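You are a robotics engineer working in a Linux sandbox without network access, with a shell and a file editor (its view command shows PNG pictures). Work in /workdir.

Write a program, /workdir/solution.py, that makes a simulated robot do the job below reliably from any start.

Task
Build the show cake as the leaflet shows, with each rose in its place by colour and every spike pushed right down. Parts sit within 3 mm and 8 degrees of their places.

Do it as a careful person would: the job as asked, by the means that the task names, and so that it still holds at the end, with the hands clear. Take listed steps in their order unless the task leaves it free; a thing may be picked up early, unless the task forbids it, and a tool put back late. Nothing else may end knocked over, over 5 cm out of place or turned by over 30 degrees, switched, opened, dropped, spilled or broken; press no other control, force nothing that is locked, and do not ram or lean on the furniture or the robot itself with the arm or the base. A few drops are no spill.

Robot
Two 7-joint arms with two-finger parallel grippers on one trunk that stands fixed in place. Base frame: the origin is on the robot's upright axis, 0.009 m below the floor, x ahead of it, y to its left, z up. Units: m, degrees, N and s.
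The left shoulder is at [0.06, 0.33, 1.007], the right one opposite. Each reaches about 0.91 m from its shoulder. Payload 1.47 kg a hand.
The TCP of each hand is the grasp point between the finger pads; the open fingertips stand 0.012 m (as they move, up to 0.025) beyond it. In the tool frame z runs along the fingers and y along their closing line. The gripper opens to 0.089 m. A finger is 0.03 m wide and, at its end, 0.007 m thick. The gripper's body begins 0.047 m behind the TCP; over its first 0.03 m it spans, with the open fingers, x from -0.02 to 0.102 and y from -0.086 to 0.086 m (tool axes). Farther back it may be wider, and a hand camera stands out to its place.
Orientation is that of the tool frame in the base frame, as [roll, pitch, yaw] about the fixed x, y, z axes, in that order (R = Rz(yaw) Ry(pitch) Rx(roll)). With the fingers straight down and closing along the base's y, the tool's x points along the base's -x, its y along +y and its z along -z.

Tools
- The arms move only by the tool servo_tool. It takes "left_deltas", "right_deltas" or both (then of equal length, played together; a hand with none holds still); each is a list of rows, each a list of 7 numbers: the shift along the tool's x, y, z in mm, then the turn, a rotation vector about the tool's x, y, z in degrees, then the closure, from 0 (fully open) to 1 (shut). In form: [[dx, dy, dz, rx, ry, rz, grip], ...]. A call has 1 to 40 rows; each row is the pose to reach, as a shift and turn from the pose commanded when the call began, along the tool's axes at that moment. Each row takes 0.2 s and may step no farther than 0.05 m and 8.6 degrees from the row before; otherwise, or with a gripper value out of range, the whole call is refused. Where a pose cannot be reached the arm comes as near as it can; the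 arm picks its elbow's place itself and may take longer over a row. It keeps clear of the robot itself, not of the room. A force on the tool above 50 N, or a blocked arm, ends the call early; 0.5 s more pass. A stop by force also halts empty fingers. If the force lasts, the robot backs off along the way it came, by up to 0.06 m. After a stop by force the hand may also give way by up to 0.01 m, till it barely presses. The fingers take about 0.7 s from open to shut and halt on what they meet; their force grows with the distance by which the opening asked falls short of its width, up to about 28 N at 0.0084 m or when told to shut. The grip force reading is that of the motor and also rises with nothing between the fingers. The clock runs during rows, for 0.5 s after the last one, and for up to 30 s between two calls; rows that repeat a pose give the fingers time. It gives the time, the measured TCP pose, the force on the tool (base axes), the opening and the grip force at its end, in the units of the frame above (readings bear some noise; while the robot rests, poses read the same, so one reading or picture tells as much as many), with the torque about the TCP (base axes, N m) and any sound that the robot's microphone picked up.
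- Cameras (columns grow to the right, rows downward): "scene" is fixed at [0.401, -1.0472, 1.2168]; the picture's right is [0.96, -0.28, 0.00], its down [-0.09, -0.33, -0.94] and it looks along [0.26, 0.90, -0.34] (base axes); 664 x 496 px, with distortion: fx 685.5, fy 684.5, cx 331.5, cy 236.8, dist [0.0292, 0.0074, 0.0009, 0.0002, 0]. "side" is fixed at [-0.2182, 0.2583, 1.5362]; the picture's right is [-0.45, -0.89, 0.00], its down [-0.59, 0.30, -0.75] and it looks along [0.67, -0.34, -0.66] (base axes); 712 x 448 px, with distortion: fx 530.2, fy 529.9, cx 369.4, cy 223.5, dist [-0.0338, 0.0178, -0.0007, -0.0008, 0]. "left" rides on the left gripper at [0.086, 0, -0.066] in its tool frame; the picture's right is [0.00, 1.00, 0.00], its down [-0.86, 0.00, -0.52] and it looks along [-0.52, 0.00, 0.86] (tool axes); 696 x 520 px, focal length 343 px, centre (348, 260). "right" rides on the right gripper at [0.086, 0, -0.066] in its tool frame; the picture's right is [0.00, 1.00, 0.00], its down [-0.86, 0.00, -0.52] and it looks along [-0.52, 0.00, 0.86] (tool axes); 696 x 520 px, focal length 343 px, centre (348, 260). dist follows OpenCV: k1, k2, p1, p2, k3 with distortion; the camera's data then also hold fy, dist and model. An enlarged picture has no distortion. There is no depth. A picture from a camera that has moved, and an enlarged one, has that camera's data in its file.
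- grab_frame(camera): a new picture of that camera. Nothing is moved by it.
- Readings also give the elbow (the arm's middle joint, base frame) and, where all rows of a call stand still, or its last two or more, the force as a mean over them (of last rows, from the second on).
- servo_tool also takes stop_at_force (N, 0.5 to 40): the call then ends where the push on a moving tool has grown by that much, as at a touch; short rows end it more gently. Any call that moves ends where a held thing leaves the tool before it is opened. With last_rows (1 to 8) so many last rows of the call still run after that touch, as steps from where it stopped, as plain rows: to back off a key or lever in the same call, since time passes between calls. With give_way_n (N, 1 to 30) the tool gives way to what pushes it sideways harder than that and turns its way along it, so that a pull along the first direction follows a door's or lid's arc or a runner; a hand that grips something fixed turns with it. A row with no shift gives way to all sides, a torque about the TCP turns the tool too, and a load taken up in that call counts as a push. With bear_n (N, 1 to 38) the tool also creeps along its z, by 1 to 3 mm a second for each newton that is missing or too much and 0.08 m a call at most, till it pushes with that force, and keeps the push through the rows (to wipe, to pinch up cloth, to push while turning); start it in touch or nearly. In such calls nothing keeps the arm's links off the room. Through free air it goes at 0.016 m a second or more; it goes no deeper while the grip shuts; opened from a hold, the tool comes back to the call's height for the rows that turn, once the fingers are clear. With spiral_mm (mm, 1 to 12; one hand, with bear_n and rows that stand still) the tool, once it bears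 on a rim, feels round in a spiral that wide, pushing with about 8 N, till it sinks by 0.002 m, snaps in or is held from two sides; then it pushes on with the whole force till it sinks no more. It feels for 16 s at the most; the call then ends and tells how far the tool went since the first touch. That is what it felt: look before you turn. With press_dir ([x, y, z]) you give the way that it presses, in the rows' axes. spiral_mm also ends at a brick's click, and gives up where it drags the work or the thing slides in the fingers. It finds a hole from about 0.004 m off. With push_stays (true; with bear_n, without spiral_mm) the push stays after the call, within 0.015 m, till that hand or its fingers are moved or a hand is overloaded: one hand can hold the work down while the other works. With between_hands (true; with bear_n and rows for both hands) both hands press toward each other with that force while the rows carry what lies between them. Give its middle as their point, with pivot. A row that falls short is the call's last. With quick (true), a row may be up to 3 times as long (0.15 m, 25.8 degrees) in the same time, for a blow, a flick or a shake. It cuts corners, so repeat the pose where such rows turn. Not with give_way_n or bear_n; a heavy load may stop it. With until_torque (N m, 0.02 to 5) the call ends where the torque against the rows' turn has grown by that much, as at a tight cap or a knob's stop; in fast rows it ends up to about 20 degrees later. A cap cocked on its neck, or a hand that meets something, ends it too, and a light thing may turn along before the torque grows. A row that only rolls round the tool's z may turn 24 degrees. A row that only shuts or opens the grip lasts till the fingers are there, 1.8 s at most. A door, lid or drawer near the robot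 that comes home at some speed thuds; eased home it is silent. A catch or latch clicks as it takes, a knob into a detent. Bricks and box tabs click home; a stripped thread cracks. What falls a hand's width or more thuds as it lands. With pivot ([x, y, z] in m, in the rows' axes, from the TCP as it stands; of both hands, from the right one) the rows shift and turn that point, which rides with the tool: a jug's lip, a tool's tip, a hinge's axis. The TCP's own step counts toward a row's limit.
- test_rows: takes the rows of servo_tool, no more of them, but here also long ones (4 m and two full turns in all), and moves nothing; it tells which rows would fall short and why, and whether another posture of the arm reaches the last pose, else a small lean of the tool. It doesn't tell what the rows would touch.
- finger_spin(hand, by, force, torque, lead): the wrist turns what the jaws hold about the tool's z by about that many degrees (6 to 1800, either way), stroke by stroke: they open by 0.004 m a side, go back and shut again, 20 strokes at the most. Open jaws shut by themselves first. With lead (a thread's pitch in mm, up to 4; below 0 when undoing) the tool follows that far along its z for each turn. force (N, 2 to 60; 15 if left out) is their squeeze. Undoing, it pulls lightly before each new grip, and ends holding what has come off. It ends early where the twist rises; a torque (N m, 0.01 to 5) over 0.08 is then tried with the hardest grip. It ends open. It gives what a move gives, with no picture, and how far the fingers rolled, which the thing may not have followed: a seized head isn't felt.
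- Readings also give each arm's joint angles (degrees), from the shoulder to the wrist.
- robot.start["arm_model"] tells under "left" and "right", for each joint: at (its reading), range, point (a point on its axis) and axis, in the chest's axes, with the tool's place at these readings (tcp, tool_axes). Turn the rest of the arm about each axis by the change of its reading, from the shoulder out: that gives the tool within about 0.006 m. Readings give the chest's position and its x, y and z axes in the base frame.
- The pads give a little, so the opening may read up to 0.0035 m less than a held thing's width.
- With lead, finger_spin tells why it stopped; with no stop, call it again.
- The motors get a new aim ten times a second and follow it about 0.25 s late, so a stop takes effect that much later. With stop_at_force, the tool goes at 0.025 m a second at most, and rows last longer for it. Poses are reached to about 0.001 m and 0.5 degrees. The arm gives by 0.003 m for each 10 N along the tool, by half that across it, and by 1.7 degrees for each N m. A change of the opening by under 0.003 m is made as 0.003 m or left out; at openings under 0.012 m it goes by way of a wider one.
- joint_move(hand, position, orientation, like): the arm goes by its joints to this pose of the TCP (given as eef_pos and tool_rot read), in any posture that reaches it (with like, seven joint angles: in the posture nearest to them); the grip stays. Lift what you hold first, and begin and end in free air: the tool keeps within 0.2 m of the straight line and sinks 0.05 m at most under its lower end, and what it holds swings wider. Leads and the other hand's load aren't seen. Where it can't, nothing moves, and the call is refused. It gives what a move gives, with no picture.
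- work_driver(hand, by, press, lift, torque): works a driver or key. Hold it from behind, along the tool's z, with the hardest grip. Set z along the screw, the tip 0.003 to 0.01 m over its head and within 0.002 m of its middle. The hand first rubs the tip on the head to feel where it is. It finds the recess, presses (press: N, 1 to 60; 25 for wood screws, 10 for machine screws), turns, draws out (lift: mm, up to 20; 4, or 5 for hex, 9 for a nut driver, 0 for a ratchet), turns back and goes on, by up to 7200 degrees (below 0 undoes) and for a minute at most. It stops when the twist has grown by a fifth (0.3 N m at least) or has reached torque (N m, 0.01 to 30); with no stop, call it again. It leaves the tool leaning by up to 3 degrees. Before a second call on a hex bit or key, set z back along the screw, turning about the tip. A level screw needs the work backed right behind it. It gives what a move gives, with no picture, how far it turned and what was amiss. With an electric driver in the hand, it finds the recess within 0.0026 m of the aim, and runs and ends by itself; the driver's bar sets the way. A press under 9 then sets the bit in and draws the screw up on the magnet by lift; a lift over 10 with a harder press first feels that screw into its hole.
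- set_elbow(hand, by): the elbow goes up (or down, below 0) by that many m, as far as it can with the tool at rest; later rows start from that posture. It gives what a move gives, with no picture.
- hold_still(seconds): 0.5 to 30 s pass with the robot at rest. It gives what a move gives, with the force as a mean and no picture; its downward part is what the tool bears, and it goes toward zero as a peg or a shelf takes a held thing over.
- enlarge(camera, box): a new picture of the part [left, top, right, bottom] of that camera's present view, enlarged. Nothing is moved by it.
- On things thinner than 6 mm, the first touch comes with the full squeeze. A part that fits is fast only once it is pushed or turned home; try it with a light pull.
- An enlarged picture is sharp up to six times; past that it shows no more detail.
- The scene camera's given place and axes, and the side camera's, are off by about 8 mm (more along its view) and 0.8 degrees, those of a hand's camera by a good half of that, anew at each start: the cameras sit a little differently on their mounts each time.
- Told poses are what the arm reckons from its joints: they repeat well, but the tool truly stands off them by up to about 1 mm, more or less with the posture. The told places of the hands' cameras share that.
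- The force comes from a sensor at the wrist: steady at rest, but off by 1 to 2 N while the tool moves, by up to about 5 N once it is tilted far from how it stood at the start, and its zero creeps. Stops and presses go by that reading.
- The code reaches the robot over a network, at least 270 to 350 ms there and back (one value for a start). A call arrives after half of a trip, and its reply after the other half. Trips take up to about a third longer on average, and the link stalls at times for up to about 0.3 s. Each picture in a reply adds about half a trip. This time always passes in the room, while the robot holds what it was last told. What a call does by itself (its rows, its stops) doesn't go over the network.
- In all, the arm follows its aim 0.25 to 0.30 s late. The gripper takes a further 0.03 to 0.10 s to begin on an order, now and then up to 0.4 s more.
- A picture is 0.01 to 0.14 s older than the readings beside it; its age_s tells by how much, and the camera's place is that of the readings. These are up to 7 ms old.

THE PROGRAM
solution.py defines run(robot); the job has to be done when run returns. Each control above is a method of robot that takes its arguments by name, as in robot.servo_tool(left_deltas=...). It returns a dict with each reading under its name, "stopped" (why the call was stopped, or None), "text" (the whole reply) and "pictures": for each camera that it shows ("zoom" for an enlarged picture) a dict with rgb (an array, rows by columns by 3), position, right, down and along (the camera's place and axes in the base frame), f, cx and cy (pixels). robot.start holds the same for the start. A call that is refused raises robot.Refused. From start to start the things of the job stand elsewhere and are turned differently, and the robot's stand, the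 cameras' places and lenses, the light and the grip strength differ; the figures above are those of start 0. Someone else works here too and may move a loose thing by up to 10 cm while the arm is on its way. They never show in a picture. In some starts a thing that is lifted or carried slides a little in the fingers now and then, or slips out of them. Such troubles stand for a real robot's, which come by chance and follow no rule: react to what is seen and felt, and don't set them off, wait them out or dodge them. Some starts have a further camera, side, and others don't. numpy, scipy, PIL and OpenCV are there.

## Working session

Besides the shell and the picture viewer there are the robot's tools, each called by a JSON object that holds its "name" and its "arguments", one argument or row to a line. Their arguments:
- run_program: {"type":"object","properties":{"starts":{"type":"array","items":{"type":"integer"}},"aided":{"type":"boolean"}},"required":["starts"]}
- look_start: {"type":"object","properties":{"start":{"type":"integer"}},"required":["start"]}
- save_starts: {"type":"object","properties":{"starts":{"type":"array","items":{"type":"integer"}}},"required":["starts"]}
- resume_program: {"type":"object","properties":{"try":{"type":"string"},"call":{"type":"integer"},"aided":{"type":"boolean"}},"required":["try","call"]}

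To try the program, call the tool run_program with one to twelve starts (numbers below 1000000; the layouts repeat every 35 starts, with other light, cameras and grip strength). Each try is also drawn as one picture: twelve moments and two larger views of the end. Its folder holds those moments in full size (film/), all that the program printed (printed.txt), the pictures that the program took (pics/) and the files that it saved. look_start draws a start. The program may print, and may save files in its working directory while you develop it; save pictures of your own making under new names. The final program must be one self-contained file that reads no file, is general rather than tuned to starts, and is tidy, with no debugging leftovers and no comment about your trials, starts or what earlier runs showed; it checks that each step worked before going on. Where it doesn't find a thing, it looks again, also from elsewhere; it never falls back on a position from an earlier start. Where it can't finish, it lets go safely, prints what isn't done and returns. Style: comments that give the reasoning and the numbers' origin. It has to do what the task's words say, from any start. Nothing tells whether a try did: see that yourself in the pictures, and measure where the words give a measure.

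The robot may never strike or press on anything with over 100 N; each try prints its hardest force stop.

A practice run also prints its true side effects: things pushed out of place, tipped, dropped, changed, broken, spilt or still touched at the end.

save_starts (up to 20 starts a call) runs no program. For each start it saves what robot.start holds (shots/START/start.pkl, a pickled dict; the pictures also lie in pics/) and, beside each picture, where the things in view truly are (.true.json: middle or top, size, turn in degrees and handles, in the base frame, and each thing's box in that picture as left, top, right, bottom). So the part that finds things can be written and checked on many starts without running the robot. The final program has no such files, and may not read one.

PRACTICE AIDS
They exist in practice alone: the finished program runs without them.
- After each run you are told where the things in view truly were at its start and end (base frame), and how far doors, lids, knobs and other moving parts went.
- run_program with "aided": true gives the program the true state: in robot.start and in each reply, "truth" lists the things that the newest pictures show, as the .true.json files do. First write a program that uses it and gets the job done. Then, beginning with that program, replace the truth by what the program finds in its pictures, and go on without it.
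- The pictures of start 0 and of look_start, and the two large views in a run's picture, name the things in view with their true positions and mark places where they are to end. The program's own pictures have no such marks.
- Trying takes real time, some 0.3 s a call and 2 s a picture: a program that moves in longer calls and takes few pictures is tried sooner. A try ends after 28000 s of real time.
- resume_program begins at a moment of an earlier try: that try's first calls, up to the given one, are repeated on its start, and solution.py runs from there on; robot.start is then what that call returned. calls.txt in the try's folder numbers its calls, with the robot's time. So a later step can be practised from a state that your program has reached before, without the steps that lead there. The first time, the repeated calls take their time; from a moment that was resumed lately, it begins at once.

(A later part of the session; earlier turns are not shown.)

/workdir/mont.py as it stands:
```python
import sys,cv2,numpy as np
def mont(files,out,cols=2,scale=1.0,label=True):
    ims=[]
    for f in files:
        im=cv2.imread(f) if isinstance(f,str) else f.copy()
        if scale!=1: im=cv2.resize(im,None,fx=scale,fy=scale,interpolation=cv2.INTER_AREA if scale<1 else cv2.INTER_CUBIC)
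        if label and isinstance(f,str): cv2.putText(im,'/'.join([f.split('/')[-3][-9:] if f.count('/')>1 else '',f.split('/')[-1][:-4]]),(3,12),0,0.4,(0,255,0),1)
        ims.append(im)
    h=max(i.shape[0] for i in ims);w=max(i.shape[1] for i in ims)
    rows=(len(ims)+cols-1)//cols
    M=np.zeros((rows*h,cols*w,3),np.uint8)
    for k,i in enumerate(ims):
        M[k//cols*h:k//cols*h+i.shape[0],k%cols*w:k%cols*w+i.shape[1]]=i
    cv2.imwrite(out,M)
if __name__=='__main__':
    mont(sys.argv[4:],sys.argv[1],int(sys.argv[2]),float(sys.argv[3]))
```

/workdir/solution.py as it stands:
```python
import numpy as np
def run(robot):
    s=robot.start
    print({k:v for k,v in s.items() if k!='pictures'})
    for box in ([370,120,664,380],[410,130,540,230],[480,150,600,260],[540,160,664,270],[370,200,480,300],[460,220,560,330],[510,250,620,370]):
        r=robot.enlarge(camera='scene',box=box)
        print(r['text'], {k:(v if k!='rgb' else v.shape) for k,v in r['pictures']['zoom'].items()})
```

View /workdir/v/a.png

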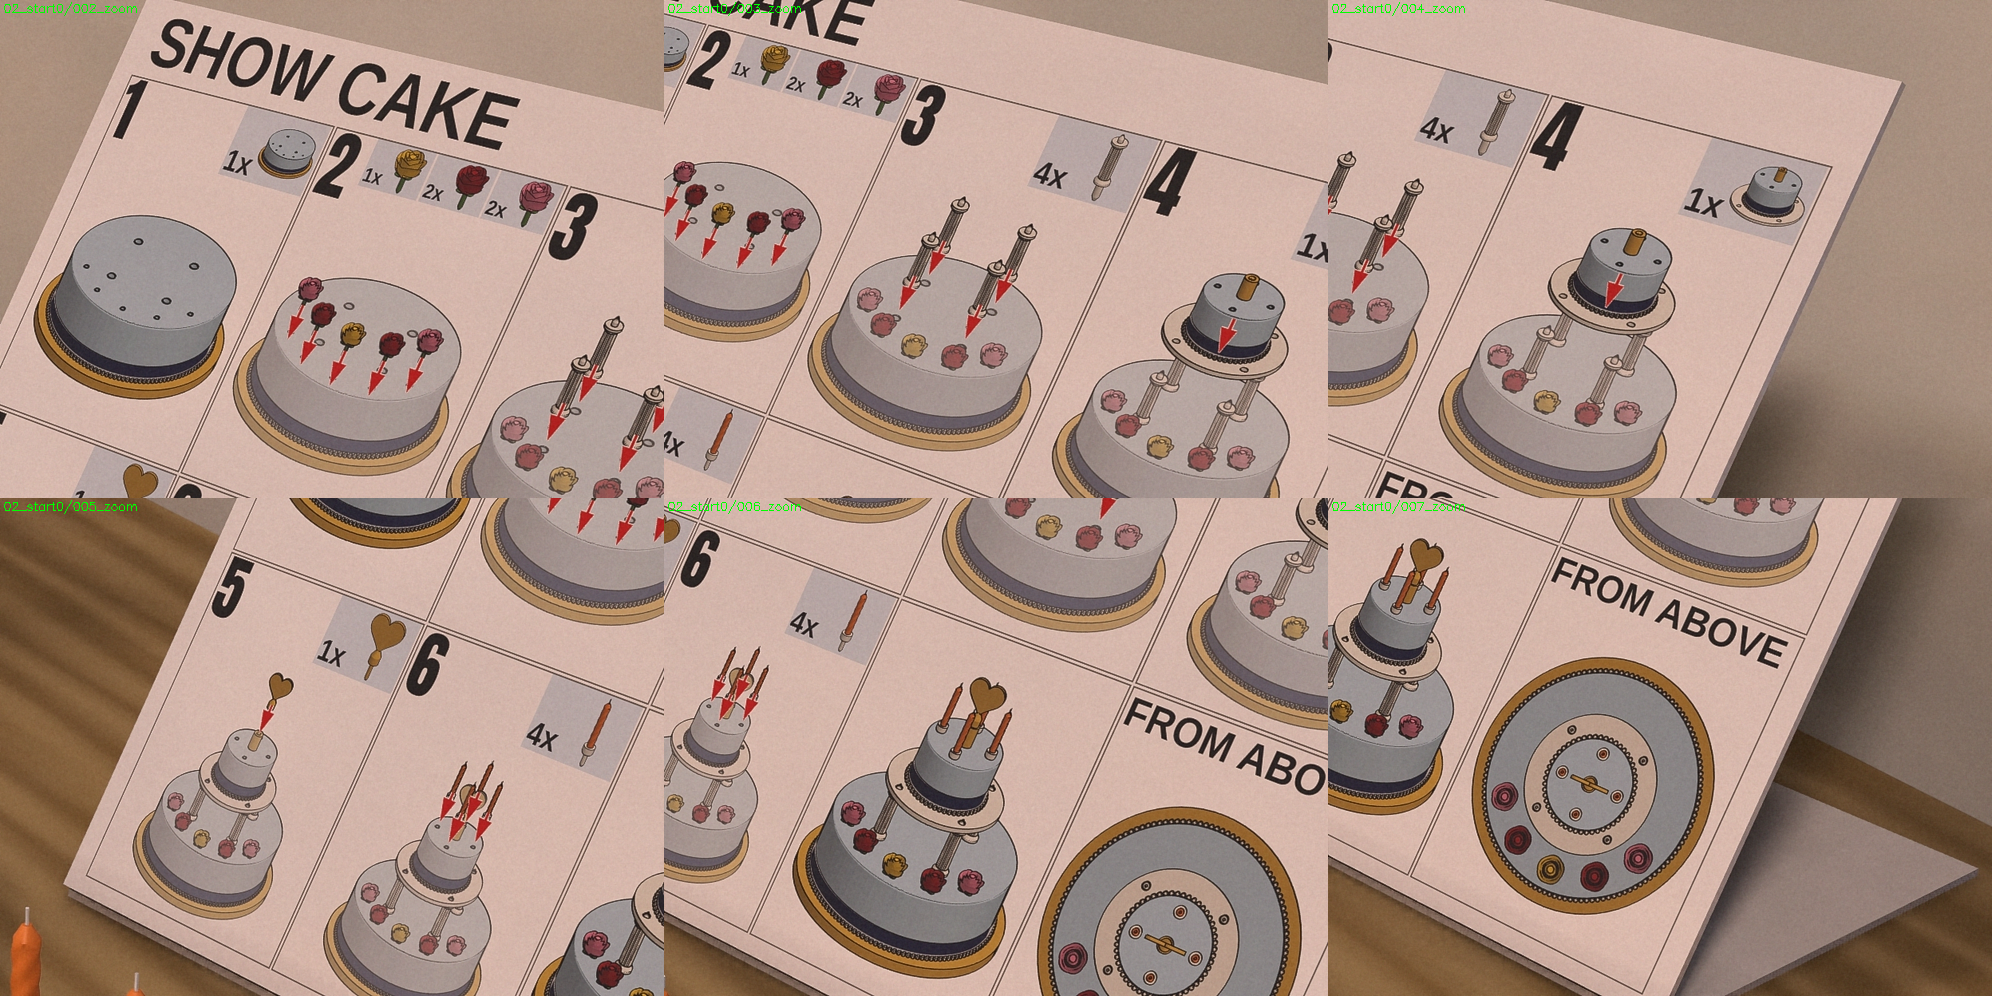

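View /workdir/v/b.png

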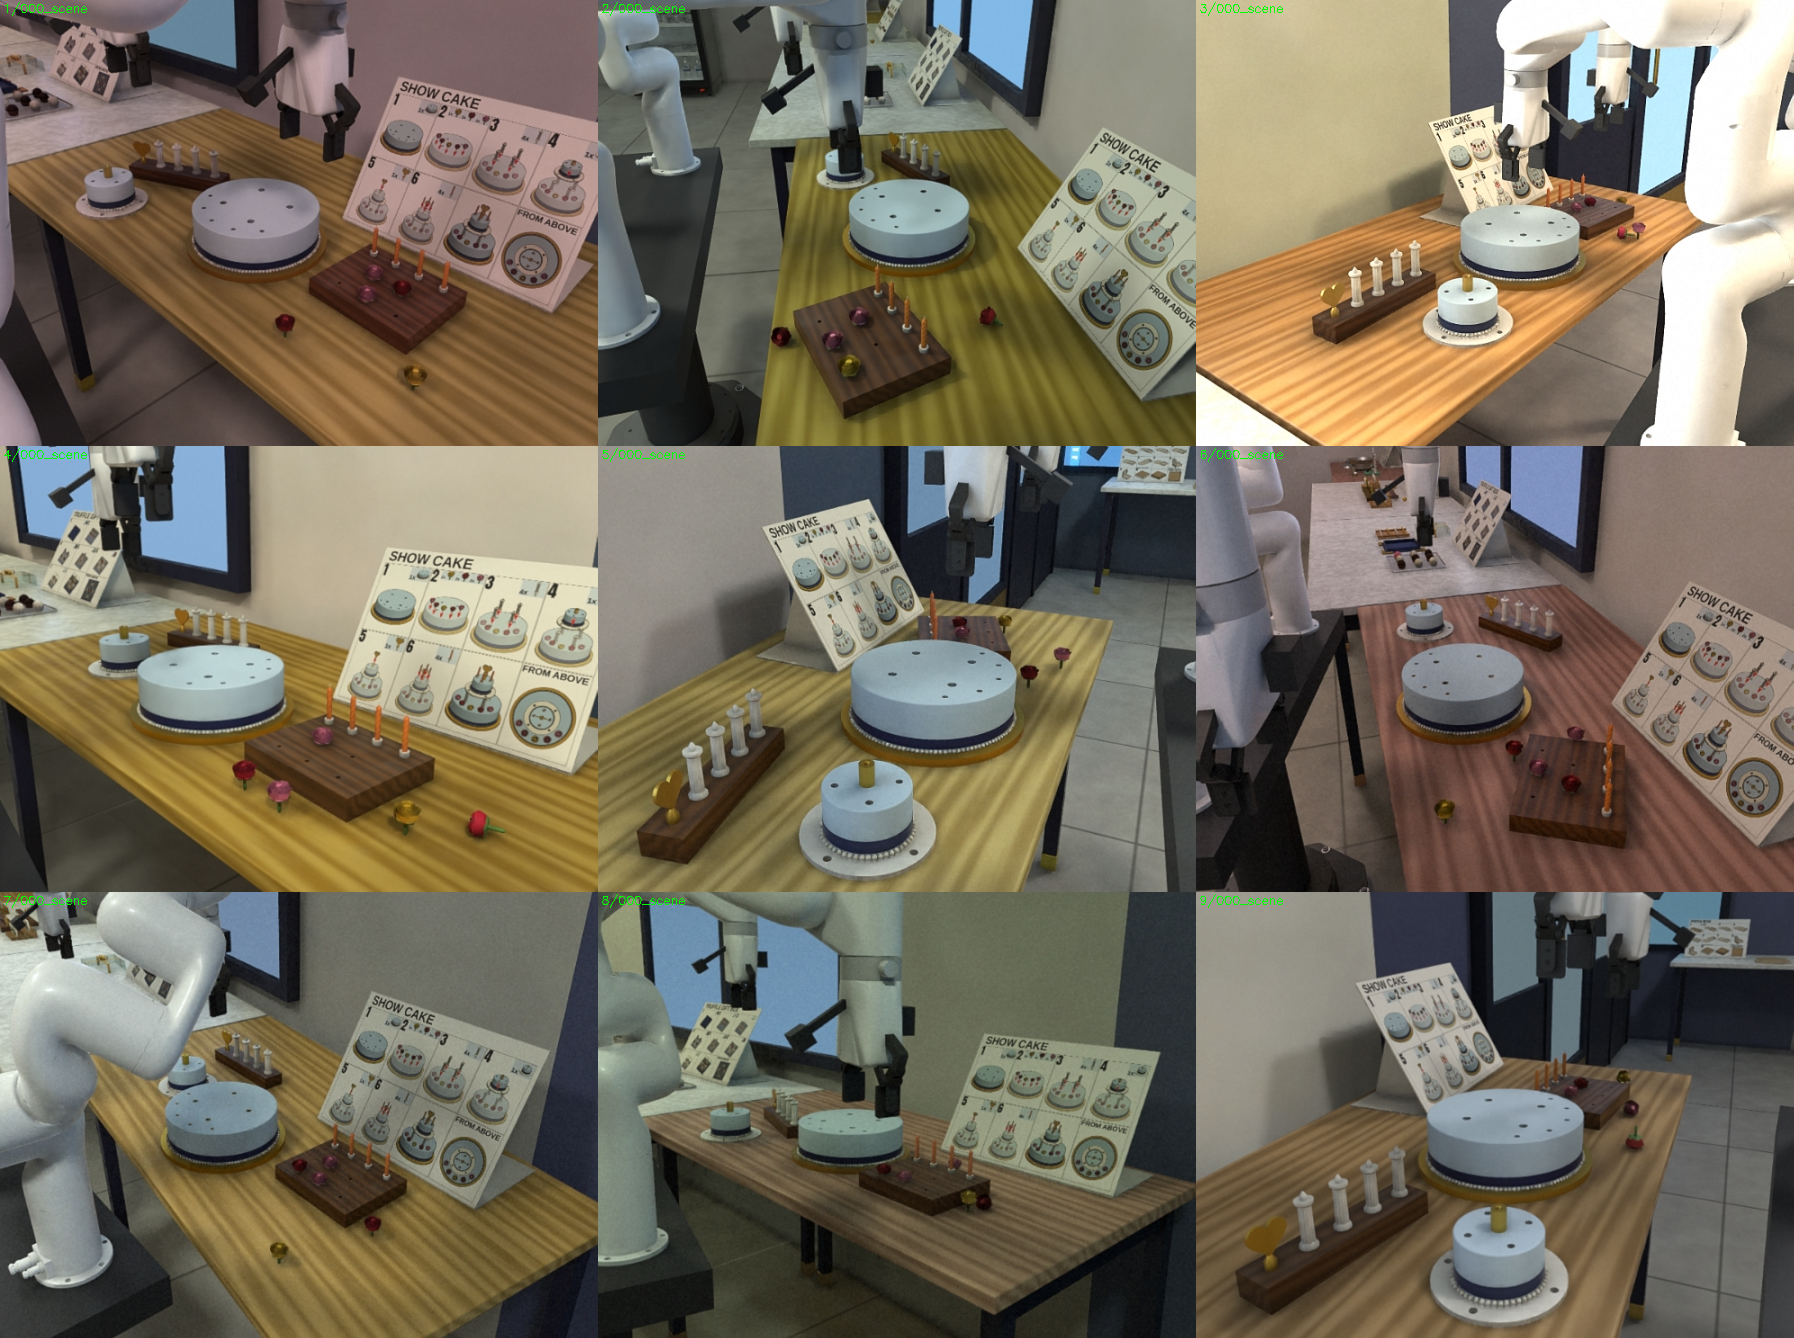

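```bash
cd /workdir; cat > truth.py <<'E'
import json,glob,pickle,numpy as np
def truth(s):
    T={}
    for f in glob.glob(f'shots/{s}/pics/*.true.json'):
        for t in json.load(open(f))['things']:
            T[(t['name'],tuple(t['centre']))]=t
    return [T[k] for k in sorted(T)]
if __name__=='__main__':
  for s in range(20):
    st=pickle.load(open(f'shots/{s}/start.pkl','rb'))
    print('==',s,st['left_eef_pos'],st['right_eef_pos'],list(st['pictures']),st['pictures']['left']['f'],st['pictures']['left']['rgb'].shape)
    seen=set()
    for t in truth(s):
        if t['name'] in seen and 'rose' not in t['name'] and not t['tilt']: continue
        seen.add(t['name'])
        if 'rose' in t['name'] and not t['tilt']: continue
        print('  ',t['name'][:8],t['centre'],t['size'],t['yaw'],t['tilt'],t['foot_top_z'],{k:v for k,v in t.items() if k not in('name','centre','size','yaw','tilt','foot_top_z','box')} or '')
E
python3 truth.py | tr -d "'" | sed 's/, /,/g'
```

```text
== 0 [0.4254,0.1824,1.0222] [0.3448,-0.6117,1.0517] [scene,right,left,side] 342.7 (520,696,3)
   cake can [0.674,-0.224,0.796] [0.014,0.014,0.08] -73.0 0 [0.756,0.836] 
   cake pil [0.596,0.357,0.794] [0.022,0.022,0.097] -48.0 0 [0.746,0.843] 
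   heart to [0.563,0.395,0.789] [0.048,0.014,0.078] -48.0 0 [0.75,0.828] 
   large ca [0.553,0.007,0.783] [0.287,0.287,0.088] -75.0 0 [0.739,0.827] 
   small ca [0.414,0.264,0.785] [0.154,0.154,0.093] -137.0 0 [0.739,0.832] 
== 1 [0.4039,0.2257,1.0604] [0.5289,-0.0906,1.0196] [scene,right,left,side] 342.7 (520,696,3)
   cake can [0.685,-0.081,0.79] [0.013,0.013,0.074] -82.0 0 [0.753,0.826] 
   cake pil [0.539,0.476,0.788] [0.021,0.021,0.09] -57.0 0 [0.743,0.833] 
   heart to [0.514,0.515,0.783] [0.045,0.013,0.073] -57.0 0 [0.747,0.82] 
   large ca [0.567,0.112,0.777] [0.265,0.265,0.081] -87.0 0 [0.737,0.818] 
   small ca [0.401,0.42,0.78] [0.143,0.143,0.086] 96.0 0 [0.737,0.823] 
== 2 [0.39,0.0395,1.0594] [0.4358,-0.3658,1.0112] [scene,right,left,side] 342.7 (520,696,3)
   cake can [0.474,-0.397,0.789] [0.014,0.014,0.076] -75.0 0 [0.751,0.828] 
   cake pil [0.665,0.189,0.788] [0.021,0.021,0.093] -70.0 0 [0.742,0.834] 
   heart to [0.649,0.234,0.783] [0.046,0.014,0.075] -70.0 0 [0.745,0.821] 
   large ca [0.582,-0.184,0.777] [0.274,0.274,0.084] -88.0 0 [0.735,0.819] 
   red rose [0.317,-0.43,0.745] [0.029,0.029,0.04] 161.0 62 [0.72,0.77] 
   red rose [0.645,-0.473,0.745] [0.029,0.029,0.04] 38.0 62 [0.718,0.772] 
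   small ca [0.5,0.159,0.779] [0.148,0.148,0.089] 81.0 0 [0.735,0.824] 
== 3 [0.4579,0.0652,1.0111] [0.4553,-0.3438,1.0291] [scene,right,left,side] 342.7 (520,696,3)
   cake can [0.588,-0.523,0.796] [0.015,0.015,0.084] -101.0 0 [0.754,0.838] 
   cake pil [0.669,0.129,0.794] [0.023,0.023,0.102] -94.0 0 [0.743,0.845] 
   heart to [0.683,0.34,0.789] [0.051,0.015,0.083] -94.0 0 [0.748,0.83] 
   large ca [0.559,-0.109,0.782] [0.302,0.302,0.092] -100.0 0 [0.736,0.828] 
   red rose [0.399,-0.365,0.751] [0.031,0.031,0.044] -81.0 90 [0.729,0.773] 
   small ca [0.5,0.19,0.785] [0.162,0.162,0.098] 42.0 0 [0.736,0.834] 
== 4 [0.4401,0.1454,1.0166] [0.3514,-0.1727,1.0988] [scene,right,left,side] 342.7 (520,696,3)
   cake can [0.615,-0.216,0.792] [0.014,0.014,0.079] -86.0 0 [0.753,0.832] 
   cake pil [0.696,0.383,0.791] [0.022,0.022,0.096] -74.0 0 [0.743,0.839] 
   heart to [0.682,0.431,0.786] [0.048,0.014,0.078] -74.0 0 [0.747,0.824] 
   large ca [0.532,0.005,0.779] [0.284,0.284,0.087] 11.0 0 [0.736,0.823] 
   red rose [0.601,-0.523,0.75] [0.03,0.03,0.041] -155.0 90 [0.732,0.768] 
   small ca [0.5,0.331,0.782] [0.153,0.153,0.092] -9.0 0 [0.736,0.828] 
== 5 [0.4323,0.1646,1.0489] [0.4136,-0.2082,1.0682] [scene,right,left,side] 342.7 (520,696,3)
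   cake can [0.592,-0.241,0.794] [0.015,0.015,0.083] -71.0 0 [0.752,0.836] 
   cake pil [0.715,0.359,0.792] [0.023,0.023,0.101] -85.0 0 [0.742,0.843] 
   heart to [0.71,0.412,0.787] [0.051,0.015,0.082] -85.0 0 [0.746,0.828] 
   large ca [0.523,0.005,0.78] [0.3,0.3,0.092] -94.0 0 [0.734,0.826] 
   small ca [0.509,0.315,0.783] [0.161,0.161,0.097] 116.0 0 [0.734,0.831] 
   yellow r [0.49,-0.451,0.756] [0.031,0.031,0.043] 155.0 1 [0.734,0.778] 
== 6 [0.4433,0.1321,1.0391] [0.3292,-0.6265,1.0205] [scene,right,left,side] 342.7 (520,696,3)
   cake can [0.72,-0.437,0.778] [0.014,0.014,0.079] -106.0 0 [0.738,0.818] 
   cake pil [0.633,0.319,0.777] [0.022,0.022,0.096] -46.0 0 [0.728,0.825] 
   heart to [0.599,0.355,0.771] [0.048,0.014,0.078] -46.0 0 [0.732,0.81] 
   large ca [0.514,-0.063,0.765] [0.285,0.285,0.087] -77.0 0 [0.721,0.809] 
   pink ros [0.714,-0.244,0.755] [0.03,0.03,0.041] -88.0 3 [0.733,0.776] 
   red rose [0.601,-0.262,0.742] [0.03,0.03,0.041] 55.0 1 [0.721,0.763] 
   small ca [0.412,0.335,0.768] [0.153,0.153,0.092] 139.0 0 [0.721,0.814] 
   yellow r [0.48,-0.407,0.742] [0.03,0.03,0.041] -52.0 1 [0.721,0.763] 
== 7 [0.4176,0.5103,1.0318] [0.3843,-0.2581,1.0996] [scene,right,left,side] 342.7 (520,696,3)
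   cake can [0.616,-0.513,0.776] [0.014,0.014,0.078] -90.0 0 [0.737,0.815] 
   cake pil [0.733,0.02,0.774] [0.022,0.022,0.094] -91.0 0 [0.727,0.822] 
   heart to [0.737,0.217,0.769] [0.047,0.014,0.077] -91.0 0 [0.731,0.808] 
   large ca [0.483,-0.139,0.763] [0.28,0.28,0.086] -105.0 0 [0.72,0.806] 
   small ca [0.561,0.146,0.765] [0.151,0.151,0.091] 51.0 0 [0.72,0.811] 
   yellow r [0.328,-0.537,0.74] [0.029,0.029,0.04] 13.0 1 [0.72,0.761] 
== 8 [0.3753,0.112,1.0867] [0.337,-0.6197,1.0091] [scene,right,left,side] 342.7 (520,696,3)
   cake can [0.647,-0.226,0.792] [0.014,0.014,0.077] -75.0 0 [0.753,0.831] 
   cake pil [0.52,0.189,0.79] [0.022,0.022,0.094] -93.0 0 [0.743,0.837] 
   heart to [0.531,0.385,0.785] [0.047,0.014,0.076] -93.0 0 [0.747,0.823] 
   large ca [0.581,-0.031,0.779] [0.278,0.278,0.085] -67.0 0 [0.737,0.822] 
   red rose [0.671,-0.443,0.747] [0.029,0.029,0.04] -79.0 62 [0.722,0.772] 
   small ca [0.371,0.26,0.782] [0.15,0.15,0.09] -75.0 0 [0.737,0.827] 
== 9 [0.4172,0.2006,1.0919] [0.4359,-0.1545,1.018] [scene,right,left,side] 342.7 (520,696,3)
   cake can [0.615,-0.376,0.792] [0.015,0.015,0.083] -91.0 0 [0.75,0.833] 
   cake pil [0.638,0.248,0.79] [0.023,0.023,0.1] -98.0 0 [0.74,0.84] 
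   heart to [0.668,0.455,0.785] [0.05,0.015,0.081] -98.0 0 [0.744,0.825] 
   large ca [0.579,0.021,0.778] [0.297,0.297,0.091] -85.0 0 [0.733,0.824] 
   pink ros [0.443,-0.299,0.744] [0.031,0.031,0.043] 66.0 61 [0.715,0.773] 
   red rose [0.391,-0.133,0.754] [0.031,0.031,0.043] -8.0 180 [0.733,0.776] 
   small ca [0.446,0.322,0.781] [0.16,0.16,0.096] -134.0 0 [0.733,0.829] 
   yellow r [0.504,-0.517,0.744] [0.031,0.031,0.043] -170.0 61 [0.715,0.773] 
== 10 [0.4043,0.2261,1.0761] [0.4158,-0.2033,1.0931] [scene,right,left,side] 342.7 (520,696,3)
   cake can [0.641,-0.331,0.777] [0.014,0.014,0.078] -94.0 0 [0.739,0.816] 
   cake pil [0.723,0.367,0.776] [0.022,0.022,0.094] -85.0 0 [0.729,0.823] 
   heart to [0.719,0.416,0.771] [0.047,0.014,0.076] -85.0 0 [0.733,0.809] 
   large ca [0.549,0.027,0.765] [0.279,0.279,0.085] -91.0 0 [0.722,0.807] 
   small ca [0.534,0.287,0.767] [0.15,0.15,0.09] 1.0 0 [0.722,0.812] 
== 11 [0.3335,0.6225,1.1115] [0.3696,-0.1295,1.0869] [scene,right,left,side] 342.7 (520,696,3)
   cake can [0.668,-0.163,0.791] [0.014,0.014,0.077] -88.0 0 [0.752,0.829] 
   cake pil [0.7,0.422,0.789] [0.021,0.021,0.094] -60.0 0 [0.743,0.836] 
   heart to [0.676,0.464,0.784] [0.047,0.014,0.076] -60.0 0 [0.747,0.822] 
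   large ca [0.567,0.048,0.778] [0.277,0.277,0.085] -79.0 0 [0.736,0.821] 
   pink ros [0.469,-0.262,0.746] [0.029,0.029,0.04] 154.0 62 [0.721,0.771] 
   red rose [0.389,-0.181,0.756] [0.029,0.029,0.04] 102.0 138 [0.729,0.782] 
   red rose [0.639,-0.357,0.756] [0.029,0.029,0.04] 108.0 1 [0.736,0.776] 
   small ca [0.494,0.414,0.781] [0.149,0.149,0.09] 35.0 0 [0.736,0.826] 
   yellow r [0.448,-0.371,0.756] [0.029,0.029,0.04] 172.0 1 [0.736,0.776] 
== 12 [0.4416,0.1376,1.0002] [0.454,-0.2431,1.0934] [scene,right,left,side] 342.7 (520,696,3)
   cake can [0.446,-0.409,0.784] [0.014,0.014,0.08] -96.0 0 [0.744,0.824] 
   cake pil [0.543,0.165,0.782] [0.022,0.022,0.098] -101.0 0 [0.733,0.831] 
   heart to [0.582,0.365,0.777] [0.049,0.014,0.079] -101.0 0 [0.737,0.817] 
   large ca [0.443,-0.032,0.771] [0.289,0.289,0.089] -93.0 0 [0.726,0.815] 
   pink ros [0.58,-0.323,0.737] [0.03,0.03,0.042] 13.0 61 [0.709,0.766] 
   small ca [0.4,0.227,0.773] [0.156,0.156,0.094] -7.0 0 [0.726,0.82] 
== 13 [0.4468,0.121,1.0365] [0.3916,-0.2469,1.0846] [scene,right,left,side] 342.7 (520,696,3)
   cake can [0.492,-0.466,0.783] [0.015,0.015,0.084] -121.0 0 [0.741,0.825] 
   cake pil [0.6,0.322,0.781] [0.023,0.023,0.102] -83.0 0 [0.73,0.832] 
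   heart to [0.593,0.375,0.776] [0.051,0.015,0.083] -83.0 0 [0.734,0.817] 
   large ca [0.498,-0.061,0.769] [0.302,0.302,0.092] -98.0 0 [0.723,0.815] 
   red rose [0.529,-0.259,0.758] [0.031,0.031,0.044] 100.0 6 [0.734,0.782] 
   small ca [0.409,0.244,0.771] [0.162,0.162,0.098] -75.0 0 [0.723,0.82] 
== 14 [0.3576,0.5972,1.0763] [0.3481,-0.6085,1.0016] [scene,right,left,side] 342.7 (520,696,3)
   cake can [0.704,-0.222,0.781] [0.015,0.015,0.083] -83.0 0 [0.74,0.823] 
   cake pil [0.665,0.394,0.78] [0.023,0.023,0.101] -83.0 0 [0.729,0.83] 
   heart to [0.659,0.446,0.774] [0.05,0.015,0.082] -83.0 0 [0.734,0.815] 
   large ca [0.521,-0.016,0.768] [0.298,0.298,0.091] -82.0 0 [0.722,0.813] 
   pink ros [0.41,-0.361,0.733] [0.031,0.031,0.043] 106.0 61 [0.707,0.76] 
   red rose [0.39,-0.227,0.733] [0.031,0.031,0.043] 60.0 61 [0.708,0.758] 
   small ca [0.413,0.272,0.77] [0.16,0.16,0.096] 127.0 0 [0.722,0.819] 
   yellow r [0.451,-0.415,0.733] [0.031,0.031,0.043] -175.0 61 [0.706,0.761] 
== 15 [0.3645,0.1423,1.0892] [0.3208,-0.6337,1.0364] [scene,right,left,side] 342.7 (520,696,3)
   cake can [0.703,-0.476,0.783] [0.015,0.015,0.082] -111.0 0 [0.741,0.824] 
   cake pil [0.608,0.341,0.781] [0.023,0.023,0.1] -55.0 0 [0.731,0.831] 
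   heart to [0.579,0.384,0.776] [0.05,0.015,0.081] -55.0 0 [0.735,0.816] 
   large ca [0.548,-0.055,0.769] [0.295,0.295,0.09] -82.0 0 [0.724,0.814] 
   pink ros [0.505,-0.389,0.735] [0.031,0.031,0.043] 158.0 61 [0.706,0.764] 
   red rose [0.501,-0.209,0.739] [0.031,0.031,0.043] -104.0 90 [0.722,0.757] 
   small ca [0.399,0.289,0.772] [0.159,0.159,0.096] 143.0 0 [0.724,0.819] 
   yellow r [0.571,-0.598,0.745] [0.031,0.031,0.043] -144.0 138 [0.717,0.773] 
== 16 [0.4459,0.1239,1.0017] [0.4227,-0.1888,1.0558] [scene,right,left,side] 342.7 (520,696,3)
   cake can [0.553,-0.297,0.78] [0.013,0.013,0.074] -86.0 0 [0.743,0.817] 
   cake pil [0.663,0.301,0.779] [0.021,0.021,0.09] -83.0 0 [0.734,0.824] 
   heart to [0.658,0.347,0.774] [0.045,0.013,0.073] -83.0 0 [0.737,0.81] 
   large ca [0.566,-0.013,0.768] [0.267,0.267,0.082] -101.0 0 [0.727,0.809] 
   pink ros [0.353,-0.275,0.746] [0.028,0.028,0.038] -143.0 1 [0.727,0.766] 
   pink ros [0.514,-0.215,0.746] [0.028,0.028,0.038] 127.0 1 [0.727,0.766] 
   small ca [0.486,0.328,0.77] [0.144,0.144,0.086] -48.0 0 [0.727,0.813] 
== 17 [0.463,0.001,1.0881] [0.4078,-0.4944,1.0599] [scene,right,left,side] 342.7 (520,696,3)
   cake can [0.492,-0.496,0.778] [0.014,0.014,0.081] -80.0 0 [0.738,0.819] 
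   cake pil [0.635,-0.072,0.777] [0.023,0.023,0.099] -97.0 0 [0.728,0.826] 
   heart to [0.66,0.131,0.772] [0.049,0.014,0.08] -97.0 0 [0.732,0.812] 
   large ca [0.503,-0.262,0.765] [0.291,0.291,0.089] -104.0 0 [0.72,0.81] 
   pink ros [0.268,-0.587,0.732] [0.03,0.03,0.042] -36.0 61 [0.703,0.76] 
   red rose [0.317,-0.402,0.731] [0.03,0.03,0.042] 71.0 62 [0.705,0.758] 
   small ca [0.458,0.06,0.768] [0.157,0.157,0.094] 100.0 0 [0.721,0.815] 
   yellow r [0.275,-0.633,0.731] [0.03,0.03,0.042] -124.0 62 [0.702,0.76] 
== 18 [0.4224,0.1891,1.0348] [0.4071,-0.22,1.0728] [scene,right,left,side] 342.7 (520,696,3)
   cake can [0.729,-0.225,0.778] [0.013,0.013,0.074] -52.0 0 [0.74,0.815] 
   cake pil [0.675,0.345,0.776] [0.021,0.021,0.09] -49.0 0 [0.731,0.821] 
   heart to [0.644,0.381,0.771] [0.045,0.013,0.073] -49.0 0 [0.735,0.808] 
   large ca [0.53,-0.047,0.765] [0.268,0.268,0.082] -161.0 0 [0.724,0.806] 
   pink ros [0.489,-0.333,0.744] [0.028,0.028,0.039] 148.0 1 [0.724,0.763] 
   small ca [0.499,0.27,0.768] [0.144,0.144,0.087] 109.0 0 [0.724,0.811] 
== 19 [0.4624,-0.0041,1.0926] [0.4531,-0.4532,1.0231] [scene,right,left,side] 342.7 (520,696,3)
   cake can [0.499,-0.587,0.777] [0.014,0.014,0.076] -93.0 0 [0.739,0.815] 
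   cake pil [0.679,0.111,0.776] [0.021,0.021,0.093] -80.0 0 [0.729,0.822] 
   heart to [0.67,0.159,0.771] [0.046,0.014,0.075] -80.0 0 [0.733,0.808] 
   large ca [0.439,-0.182,0.765] [0.275,0.275,0.084] -96.0 0 [0.722,0.807] 
   red rose [0.283,-0.401,0.733] [0.029,0.029,0.04] 36.0 61 [0.709,0.757] 
   red rose [0.442,-0.726,0.737] [0.029,0.029,0.04] -1.0 90 [0.718,0.755] 
   small ca [0.444,0.078,0.767] [0.148,0.148,0.089] -138.0 0 [0.722,0.812] 
   yellow r [0.253,-0.529,0.737] [0.029,0.029,0.04] 167.0 90 [0.718,0.755] 
```

```bash
cd /workdir; mkdir -p exp; cat > exp/base.py <<'E'
import numpy as np, cv2, pickle, time
from scipy.spatial.transform import Rotation as Rot
def unit(v):
    v=np.asarray(v,float); return v/np.linalg.norm(v)
def tool(az,lean=0.):
    """camera side (tool x) points to azimuth az; lean>0 lifts the camera"""
    a=np.radians(az); x=np.array([np.cos(a),np.sin(a),0]); z=np.array([0,0,-1.])
    R=np.c_[x,np.cross(z,x),z]
    return R@Rot.from_euler('y',lean,degrees=True).as_matrix()
class Bot:
    def __init__(s,robot):
        s.r=robot; s.last=robot.start; s.g={h:1-robot.start[h+'_grip_width']/0.0888 for h in('left','right')}
        for h in s.g:
            s.g[h]=1. if robot.start[h+'_finger_force']>10 else float(np.clip(s.g[h],0,1))
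    def pose(s,h):
        return np.array(s.last[h+'_eef_pos']),Rot.from_euler('xyz',s.last[h+'_tool_rot'],degrees=True).as_matrix()
    def rows(s,h,rows,**k):
        t=time.time()
        s.last=s.r.servo_tool(**{h+'_deltas':[[float(x) for x in r] for r in rows]},**k)
        s.dt=time.time()-t
        return s.last
    def move(s,h,p,R=None,g=None,step=.03,hold=0,**k):
        p0,R0=s.pose(h)
        if R is None:R=R0
        if g is not None:s.g[h]=g
        d=R0.T@(np.array(p)-p0); w=Rot.from_matrix(R0.T@R).as_rotvec(degrees=True)
        n=int(max(1,np.ceil(np.linalg.norm(d)/step),np.ceil(np.linalg.norm(w)/7)))
        rows=[[*(d*1000*i/n),*(w*i/n),s.g[h]] for i in range(1,n+1)]
        rows+=rows[-1:]*hold
        r=s.rows(h,rows,**k)
        p1,R1=s.pose(h)
        print(h,'move err',np.round((p1-p)*1000,1),np.round(Rot.from_matrix(R.T@R1).as_rotvec(degrees=True),2),r['stopped'],'F',r[h+'_ft_force'],'w',r[h+'_grip_width'],r[h+'_finger_force'],'t',r['time'],list(r['pictures']),round(s.dt,2))
        return r
    def cam(s,h):
        p,R=s.pose(h)
        return dict(position=p+R@[.0865,0,-.0664],right=R@[0,1,0],down=R@[-.8556,0,-.5177],along=R@[-.5177,0,.8556],f=342.7,cx=348,cy=260)
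    def zoom(s,h,P,k=5):
        c=s.cam(h) if h in('left','right') else s.r.start['pictures'][h]
        d=np.array(P)-c['position']; z=d@c['along']
        u=c['cx']+c['f']*d@c['right']/z; v=c['cy']+c['f']*d@c['down']/z
        w=348/k;hh=260/k
        t=time.time()
        r=s.r.enlarge(camera=h,box=[int(u-w),int(v-hh),int(u+w),int(v+hh)])
        z=r['pictures']['zoom']
        print('zoom',[int(u-w),int(v-hh),int(u+w),int(v+hh)],r['text'],z['f'],z['cx'],z['cy'],z['rgb'].shape,round(time.time()-t,2))
        return z
    def look(s,h,P,az,lean,dist):
        R=tool(az,lean)
        d=unit(R@[-.25,0,.97])
        c=np.array(P)-d*dist
        return s.move(h,c-R@[.0865,0,-.0664],R)
def T(robot,name):
    return [t for t in robot.start['truth'] if name in t['name']]
E
cat > exp/e1.py <<'E'
def run(robot):
    b=Bot(robot)
    pil=T(robot,'pillar'); heart=T(robot,'heart')[0]; sm=T(robot,'small')[0]; lg=T(robot,'large')[0]
    r=b.look('left',sm['centre'],180,10,.28)
    print(r['text'])
    b.zoom('left',sm['centre'],2)
    b.look('left',pil[0]['centre'],200,-20,.24)
    b.zoom('left',pil[0]['centre'],3)
    b.zoom('left',heart['centre'],5)
    b.move('left',[.4,.35,1.0],tool(180))
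    b.move('right',[.4,-.35,1.0],tool(180))
    b.look('right',[.553,.007,.827],210,10,.3)
    b.zoom('right',[.553,.007,.827],1.5)
    b.zoom('right',[.5,-.04,.827],6)
    for t in T(robot,'rose')[1:3]:
        b.look('right',t['centre'],180,-20,.22)
        b.zoom('right',t['centre'],6)
        b.zoom('scene',t['centre'],8)
    b.zoom('scene',T(robot,'candle')[3]['centre'],7)
    b.look('right',[.63,-.32,.78],180,0,.3)
    b.zoom('right',[.63,-.32,.78],1.7)
    b.move('right',[.5,-.6,.95],tool(170),g=1,hold=4)
    b.zoom('scene',[.5,-.6,.98],2)
    robot.grab_frame(camera='right')
    b.move('right',[.5,-.6,.95],tool(260),g=.6,hold=4)
    b.zoom('scene',[.5,-.6,.98],2)
    robot.grab_frame(camera='right')
    t=time.time()
    print(robot.test_rows(right_deltas=[[0,500,0,0,0,0,0]]),time.time()-t)
E
cat exp/base.py exp/e1.py > solution.py
```

```text
(no output)
```

{"name": "run_program", "arguments": {
  "starts": [0],
  "aided": true
}}

```text
start 0: the program ran to its end; ended at 35 s after 26 calls; force stops 0; side effects: none; picture: runs/003_start0/film.png
truly, at the start (base frame, m): large cake tier middle [0.553, 0.007, 0.783], turned -75.0 degrees; cake pillar middle [0.596, 0.357, 0.794], turned -48.0 degrees; cake pillar middle [0.63, 0.319, 0.794], turned -48.0 degrees; cake pillar middle [0.664, 0.281, 0.794], turned -48.0 degrees; cake pillar middle [0.697, 0.244, 0.794], turned -48.0 degrees; pink rose middle [0.588, -0.33, 0.773], turned -73.0 degrees; red rose middle [0.476, -0.255, 0.759], turned 54.0 degrees; yellow rose middle [0.561, -0.404, 0.759], turned 25.0 degrees; red rose middle [0.697, -0.424, 0.759], turned -135.0 degrees; pink rose middle [0.633, -0.284, 0.773], turned -153.0 degrees; small cake tier middle [0.414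, 0.264, 0.785], turned -137.0 degrees; cake candle middle [0.674, -0.224, 0.796], turned -73.0 degrees; cake candle middle [0.689, -0.273, 0.796], turned -73.0 degrees; cake candle middle [0.704, -0.321, 0.796], turned -73.0 degrees; cake candle middle [0.718, -0.369, 0.796], turned -73.0 degrees; heart topper middle [0.563, 0.395, 0.789], turned -48.0 degrees
truly, at the end (base frame, m): large cake tier middle [0.553, 0.007, 0.783], turned -75.0 degrees; cake pillar middle [0.596, 0.357, 0.794], turned -48.0 degrees; cake pillar middle [0.63, 0.319, 0.794], turned -48.0 degrees; cake pillar middle [0.664, 0.281, 0.794], turned -48.0 degrees; cake pillar middle [0.697, 0.244, 0.794], turned -48.0 degrees; pink rose middle [0.588, -0.33, 0.773], turned -73.0 degrees; red rose middle [0.476, -0.255, 0.759], turned 54.0 degrees; yellow rose middle [0.561, -0.404, 0.759], turned 25.0 degrees; red rose middle [0.697, -0.424, 0.759], turned -135.0 degrees; pink rose middle [0.633, -0.284, 0.773], turned -153.0 degrees; small cake tier middle [0.414, 0.264, 0.785], turned -137.0 degrees; cake candle middle [0.674, -0.224, 0.796], turned -73.0 degrees; cake candle middle [0.689, -0.273, 0.796], turned -73.0 degrees; cake candle middle [0.704, -0.321, 0.796], turned -73.0 degrees; cake candle middle [0.718, -0.369, 0.796], turned -73.0 degrees; heart topper middle [0.563, 0.395, 0.789], turned -48.0 degrees
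1 times; it has an f, cx and cy of its own 1310.9 405.2 78.9 (498, 664, 3) 0.88
{'stopped': None, 'text': 'every row is in reach', 'every row is in reach': '', 'truth': [{'name': 'large cake tier', 'centre': [0.553, 0.007, 0.783], 'size': [0.287, 0.287, 0.088], 'yaw': -75.0, 'tilt': 0, 'foot_top_z': [0.739, 0.827]}, {'name': 'cake pillar', 'centre': [0.596, 0.357, 0.794], 'size': [0.022, 0.022, 0.097], 'yaw': -48.0, 'tilt': 0, 'foot_top_z': [0.746, 0.843]}, {'name': 'cake pillar', 'centre': [0.63, 0.319, 0.794], 'size': [0.022, 0.022, 0.097], 'yaw': -48.0, 'tilt': 0, 'foot_top_z': [0.746, 0.843]}, {'name': 'cake pillar', 'centre': [0.664, 0.281, 0.794], 'size': [0.022, 0.022, 0.097], 'yaw': -48.0, 'tilt': 0, 'foot_top_z': [0.746, 0.843]}, {'name': 'cake pillar', 'centre': [0.697, 0.244, 0.794], 'size': [0.022, 0.022, 0.097], 'yaw': -48.0, 'tilt': 0, 'foot_top_z': [0.746, 0.843]}, {'name': 'pink rose', 'centre': [0.588, -0.33, 0.773], 'size': [0.03, 0.03, 0.041], 'yaw': -73.0, 'tilt': 0, 'foot_top_z': [0.752, 0.793]}, {'name': 'red rose', 'centre': [0.476, -0.255, 0.759], 'size': [0.03, 0.03, 0.041], 'yaw': 54.0, 'tilt': 0, 'foot_top_z': [0.739, 0.78]}, {'name': 'yellow rose', 'centre': [0.561, -0.404, 0.759], 'size': [0.03, 0.03, 0.041], 'yaw': 25.0, 'tilt': 0, 'foot_top_z': [0.739, 0.78]}, {'name': 'red rose', 'centre': [0.697, -0.424, 0.759], 'size': [0.03, 0.03, 0.041], 'yaw': -135.0, 'tilt': 0, 'foot_top_z': [0.739, 0.78]}, {'name': 'pink rose', 'centre': [0.633, -0.284, 0.773], 'size': [0.03, 0.03, 0.041], 'yaw': -153.0, 'tilt': 0, 'foot_top_z': [0.752, 0.793]}, {'name': 'small cake tier', 'centre': [0.414, 0.264, 0.785], 'size': [0.154, 0.154, 0.093], 'yaw': -137.0, 'tilt': 0, 'foot_top_z': [0.739, 0.832]}, {'name': 'cake candle', 'centre': [0.674, -0.224, 0.796],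 'size': [0.014, 0.014, 0.08], 'yaw': -73.0, 'tilt': 0, 'foot_top_z': [0.756, 0.836]}, {'name': 'cake candle', 'centre': [0.689, -0.273, 0.796], 'size': [0.014, 0.014, 0.08], 'yaw': -73.0, 'tilt': 0, 'foot_top_z': [0.756, 0.836]}, {'name': 'cake candle', 'centre': [0.704, -0.321, 0.796], 'size': [0.014, 0.014, 0.08], 'yaw': -73.0, 'tilt': 0, 'foot_top_z': [0.756, 0.836]}, {'name': 'cake candle', 'centre': [0.718, -0.369, 0.796], 'size': [0.014, 0.014, 0.08], 'yaw': -73.0, 'tilt': 0, 'foot_top_z': [0.756, 0.836]}, {'name': 'heart topper', 'centre': [0.563, 0.395, 0.789], 'size': [0.048, 0.014, 0.078], 'yaw': -48.0, 'tilt': 0, 'foot_top_z': [0.75, 0.828]}], 'pictures': {}} 0.23265910148620605
```

```bash
cd /workdir; cut -c1-220 runs/003_start0/printed.txt; ls runs/003_start0/pics/*.png | xargs -n1 basename | tr '\n' ' '; python3 mont.py v/a.png 3 1 $(ls runs/003_start0/pics/*zoom.png | head -9);  python3 mont.py v/b.png 3 1 $(ls runs/003_start0/pics/*zoom.png | tail -n +10) runs/003_start0/pics/02[25]_right.png
```

```text
left move err [-0.3 -0.2 -0.2] [-0.03 -0.1   0.2 ] None F [-0.1, -0.1, 0.1] w 0.0888 0.2 t 1.5 [] 0.67
time: 1.5
left_eef_pos: [0.4656, 0.2638, 0.9835]
left_tool_rot: [180.0, -9.9, 179.8]
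left_ft_force: [-0.1, -0.1, 0.1]
left_ft_torque: [0.01, -0.02, 0.01]
left_grip_width: 0.0888
left_finger_force: 0.2
left_joint angles: [74.1, -8.7, -62.4, 116.9, -5.7, 77.0, -165.9]
left_elbow: [0.0988, 0.3619, 1.2998]
right_eef_pos: [0.345, -0.6115, 1.0518]
right_tool_rot: [-180.0, 0.0, -180.0]
right_ft_force: [-0.1, 0.0, 0.1]
right_ft_torque: [-0.01, -0.02, 0.0]
right_grip_width: 0.0888
right_finger_force: 0.1
right_joint angles: [-38.3, -15.4, -5.5, 118.9, -1.5, 76.4, 136.7]
right_elbow: [0.0349, -0.317, 1.3028]
left joints allow a turn about the tool's z of: [60.0, -340.0]
chest position: [0.0, -0.0001, 1.0071]
chest axes: [[1.0, 0.0, 0.0], [0.0, 1.0, 0.0], [0.0, 0.0, 1.0]]
zoom [174, 27, 522, 287] 2.00 times; it has an f, cx and cy of its own 685.4 348.0 466.0 (520, 696, 3) 0.68
left move err [-0.2  0.7  0. ] [-0.03 -0.1  -0.09] None F [0.1, 0.0, 0.1] w 0.0888 0.1 t 4.0 [] 0.9
zoom [230, 69, 462, 243] 2.99 times; it has an f, cx and cy of its own 1024.2 354.0 570.8 (520, 696, 3) 0.67
zoom [350, 75, 490, 179] 4.97 times; it has an f, cx and cy of its own 1703.8 -9.9 921.2 (520, 696, 3) 0.59
left move err [ 0.4 -0.5  0.6] [ 0.1  0.1 -0. ] None F [0.2, -0.2, 0.0] w 0.0888 0.0 t 7.2 [] 0.97
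right move err [ 0.1  0.  -0.4] [ 0.1 -0.  -0. ] None F [-0.2, 0.0, 0.1] w 0.0888 0.0 t 9.9 [] 1.38
right move err [-17.2 -32.6  -4. ] [-0.38 -0.9   2.27] None F [0.5, -0.2, -0.2] w 0.0888 0.1 t 13.7 [] 1.71
zoom [138, 17, 602, 363] 1.50 times; it has an f, cx and cy of its own 514.1 315.0 365.0 (520, 696, 3) 0.9
zoom [292, 58, 408, 145] 5.98 times; it has an f, cx and cy of its own 2048.4 336.0 1207.4 (520, 696, 3) 0.6
right move err [-0.9  0.4  1.2] [-0.03 -0.5   0.19] None F [-0.1, 0.1, 0.4] w 0.0888 0.1 t 17.9 [] 1.35
zoom [289, 111, 405, 198] 5.98 times; it has an f, cx and cy of its own 2048.4 354.0 890.6 (520, 696, 3) 0.63
zoom [175, 330, 262, 395] 7.65 times; it has an f, cx and cy of its own 5242.3 1194.3 -711.2 (498, 664, 3) 0.77
right move err [ 1.   0.3 -0.4] [ 0.17  0.5  -0.09] None F [0.2, 0.3, 0.0] w 0.0888 0.1 t 20.9 [] 0.92
zoom [290, 114, 406, 201] 5.98 times; it has an f, cx and cy of its own 2048.4 348.0 872.6 (520, 696, 3) 0.97
zoom [267, 384, 354, 449] 7.65 times; it has an f, cx and cy of its own 5242.3 492.2 -1123.3 (498, 664, 3) 0.76
zoom [377, 317, 477, 391] 6.65 times; it has an f, cx and cy of its own 4560.9 -302.3 -529.9 (498, 664, 3) 0.69
right move err [-0.6 -1.2 -0.1] [0.1 0.1 0.2] None F [0.4, -0.6, 0.0] w 0.0888 0.0 t 24.4 [] 0.87
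zoom [145, 5, 554, 311] 1.70 times; it has an f, cx and cy of its own 582.4 345.5 433.3 (520, 696, 3) 0.64
right move err [ 0.4  0.8 -0.6] [-0.4 -0.2 -0.2] None F [0.1, 0.1, 0.1] w 0.0 22.3 t 28.6 [] 1.68
zoom [119, 196, 467, 456] 1.91 times; it has an f, cx and cy of its own 1310.9 405.2 78.9 (498, 664, 3) 0.96
right move err [ 0.1 -0.2 -0.2] [ 0.2  0.2 -0.1] None F [-0.1, 0.1, -0.3] w 0.036 0.0 t 33.9 [] 2.06
zoom [119, 196, 467, 456] 1.91 times; it has an f, cx and cy of its own 1310.9 405.2 78.9 (498, 664, 3) 0.88
{'stopped': None, 'text': 'every row is in reach', 'every row is in reach': '', 'truth': [{'name': 'large cake tier', 'centre': [0.553, 0.007, 0.783], 'size': [0.287, 0.287, 0.088], 'yaw': -75.0, 'tilt': 0, 'foot_top_z':
000_left.png 000_right.png 000_scene.png 000_side.png 002_zoom.png 004_zoom.png 005_zoom.png 011_zoom.png 012_zoom.png 014_zoom.png 015_zoom.png 018_zoom.png 019_zoom.png 020_zoom.png 022_zoom.png 025_zoom.png 026_right.png 029_zoom.png 030_right.png [ WARN:0@0.055] global loadsave.cpp:275 findDecoder imread_('runs/003_start0/pics/02[25]_right.png'): can't open/read file: check file path/integrity
Traceback (most recent call last):
  File "/workdir/mont.py", line 16, in <module>
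    mont(sys.argv[4:],sys.argv[1],int(sys.argv[2]),float(sys.argv[3]))
    ~~~~^^^^^^^^^^^^^^^^^^^^^^^^^^^^^^^^^^^^^^^^^^^^^^^^^^^^^^^^^^^^^^
  File "/workdir/mont.py", line 9, in mont
    h=max(i.shape[0] for i in ims);w=max(i.shape[1] for i in ims)
  File "/workdir/mont.py", line 9, in <genexpr>
    h=max(i.shape[0] for i in ims);w=max(i.shape[1] for i in ims)
          ^^^^^^^
AttributeError: 'NoneType' object has no attribute 'shape'
```

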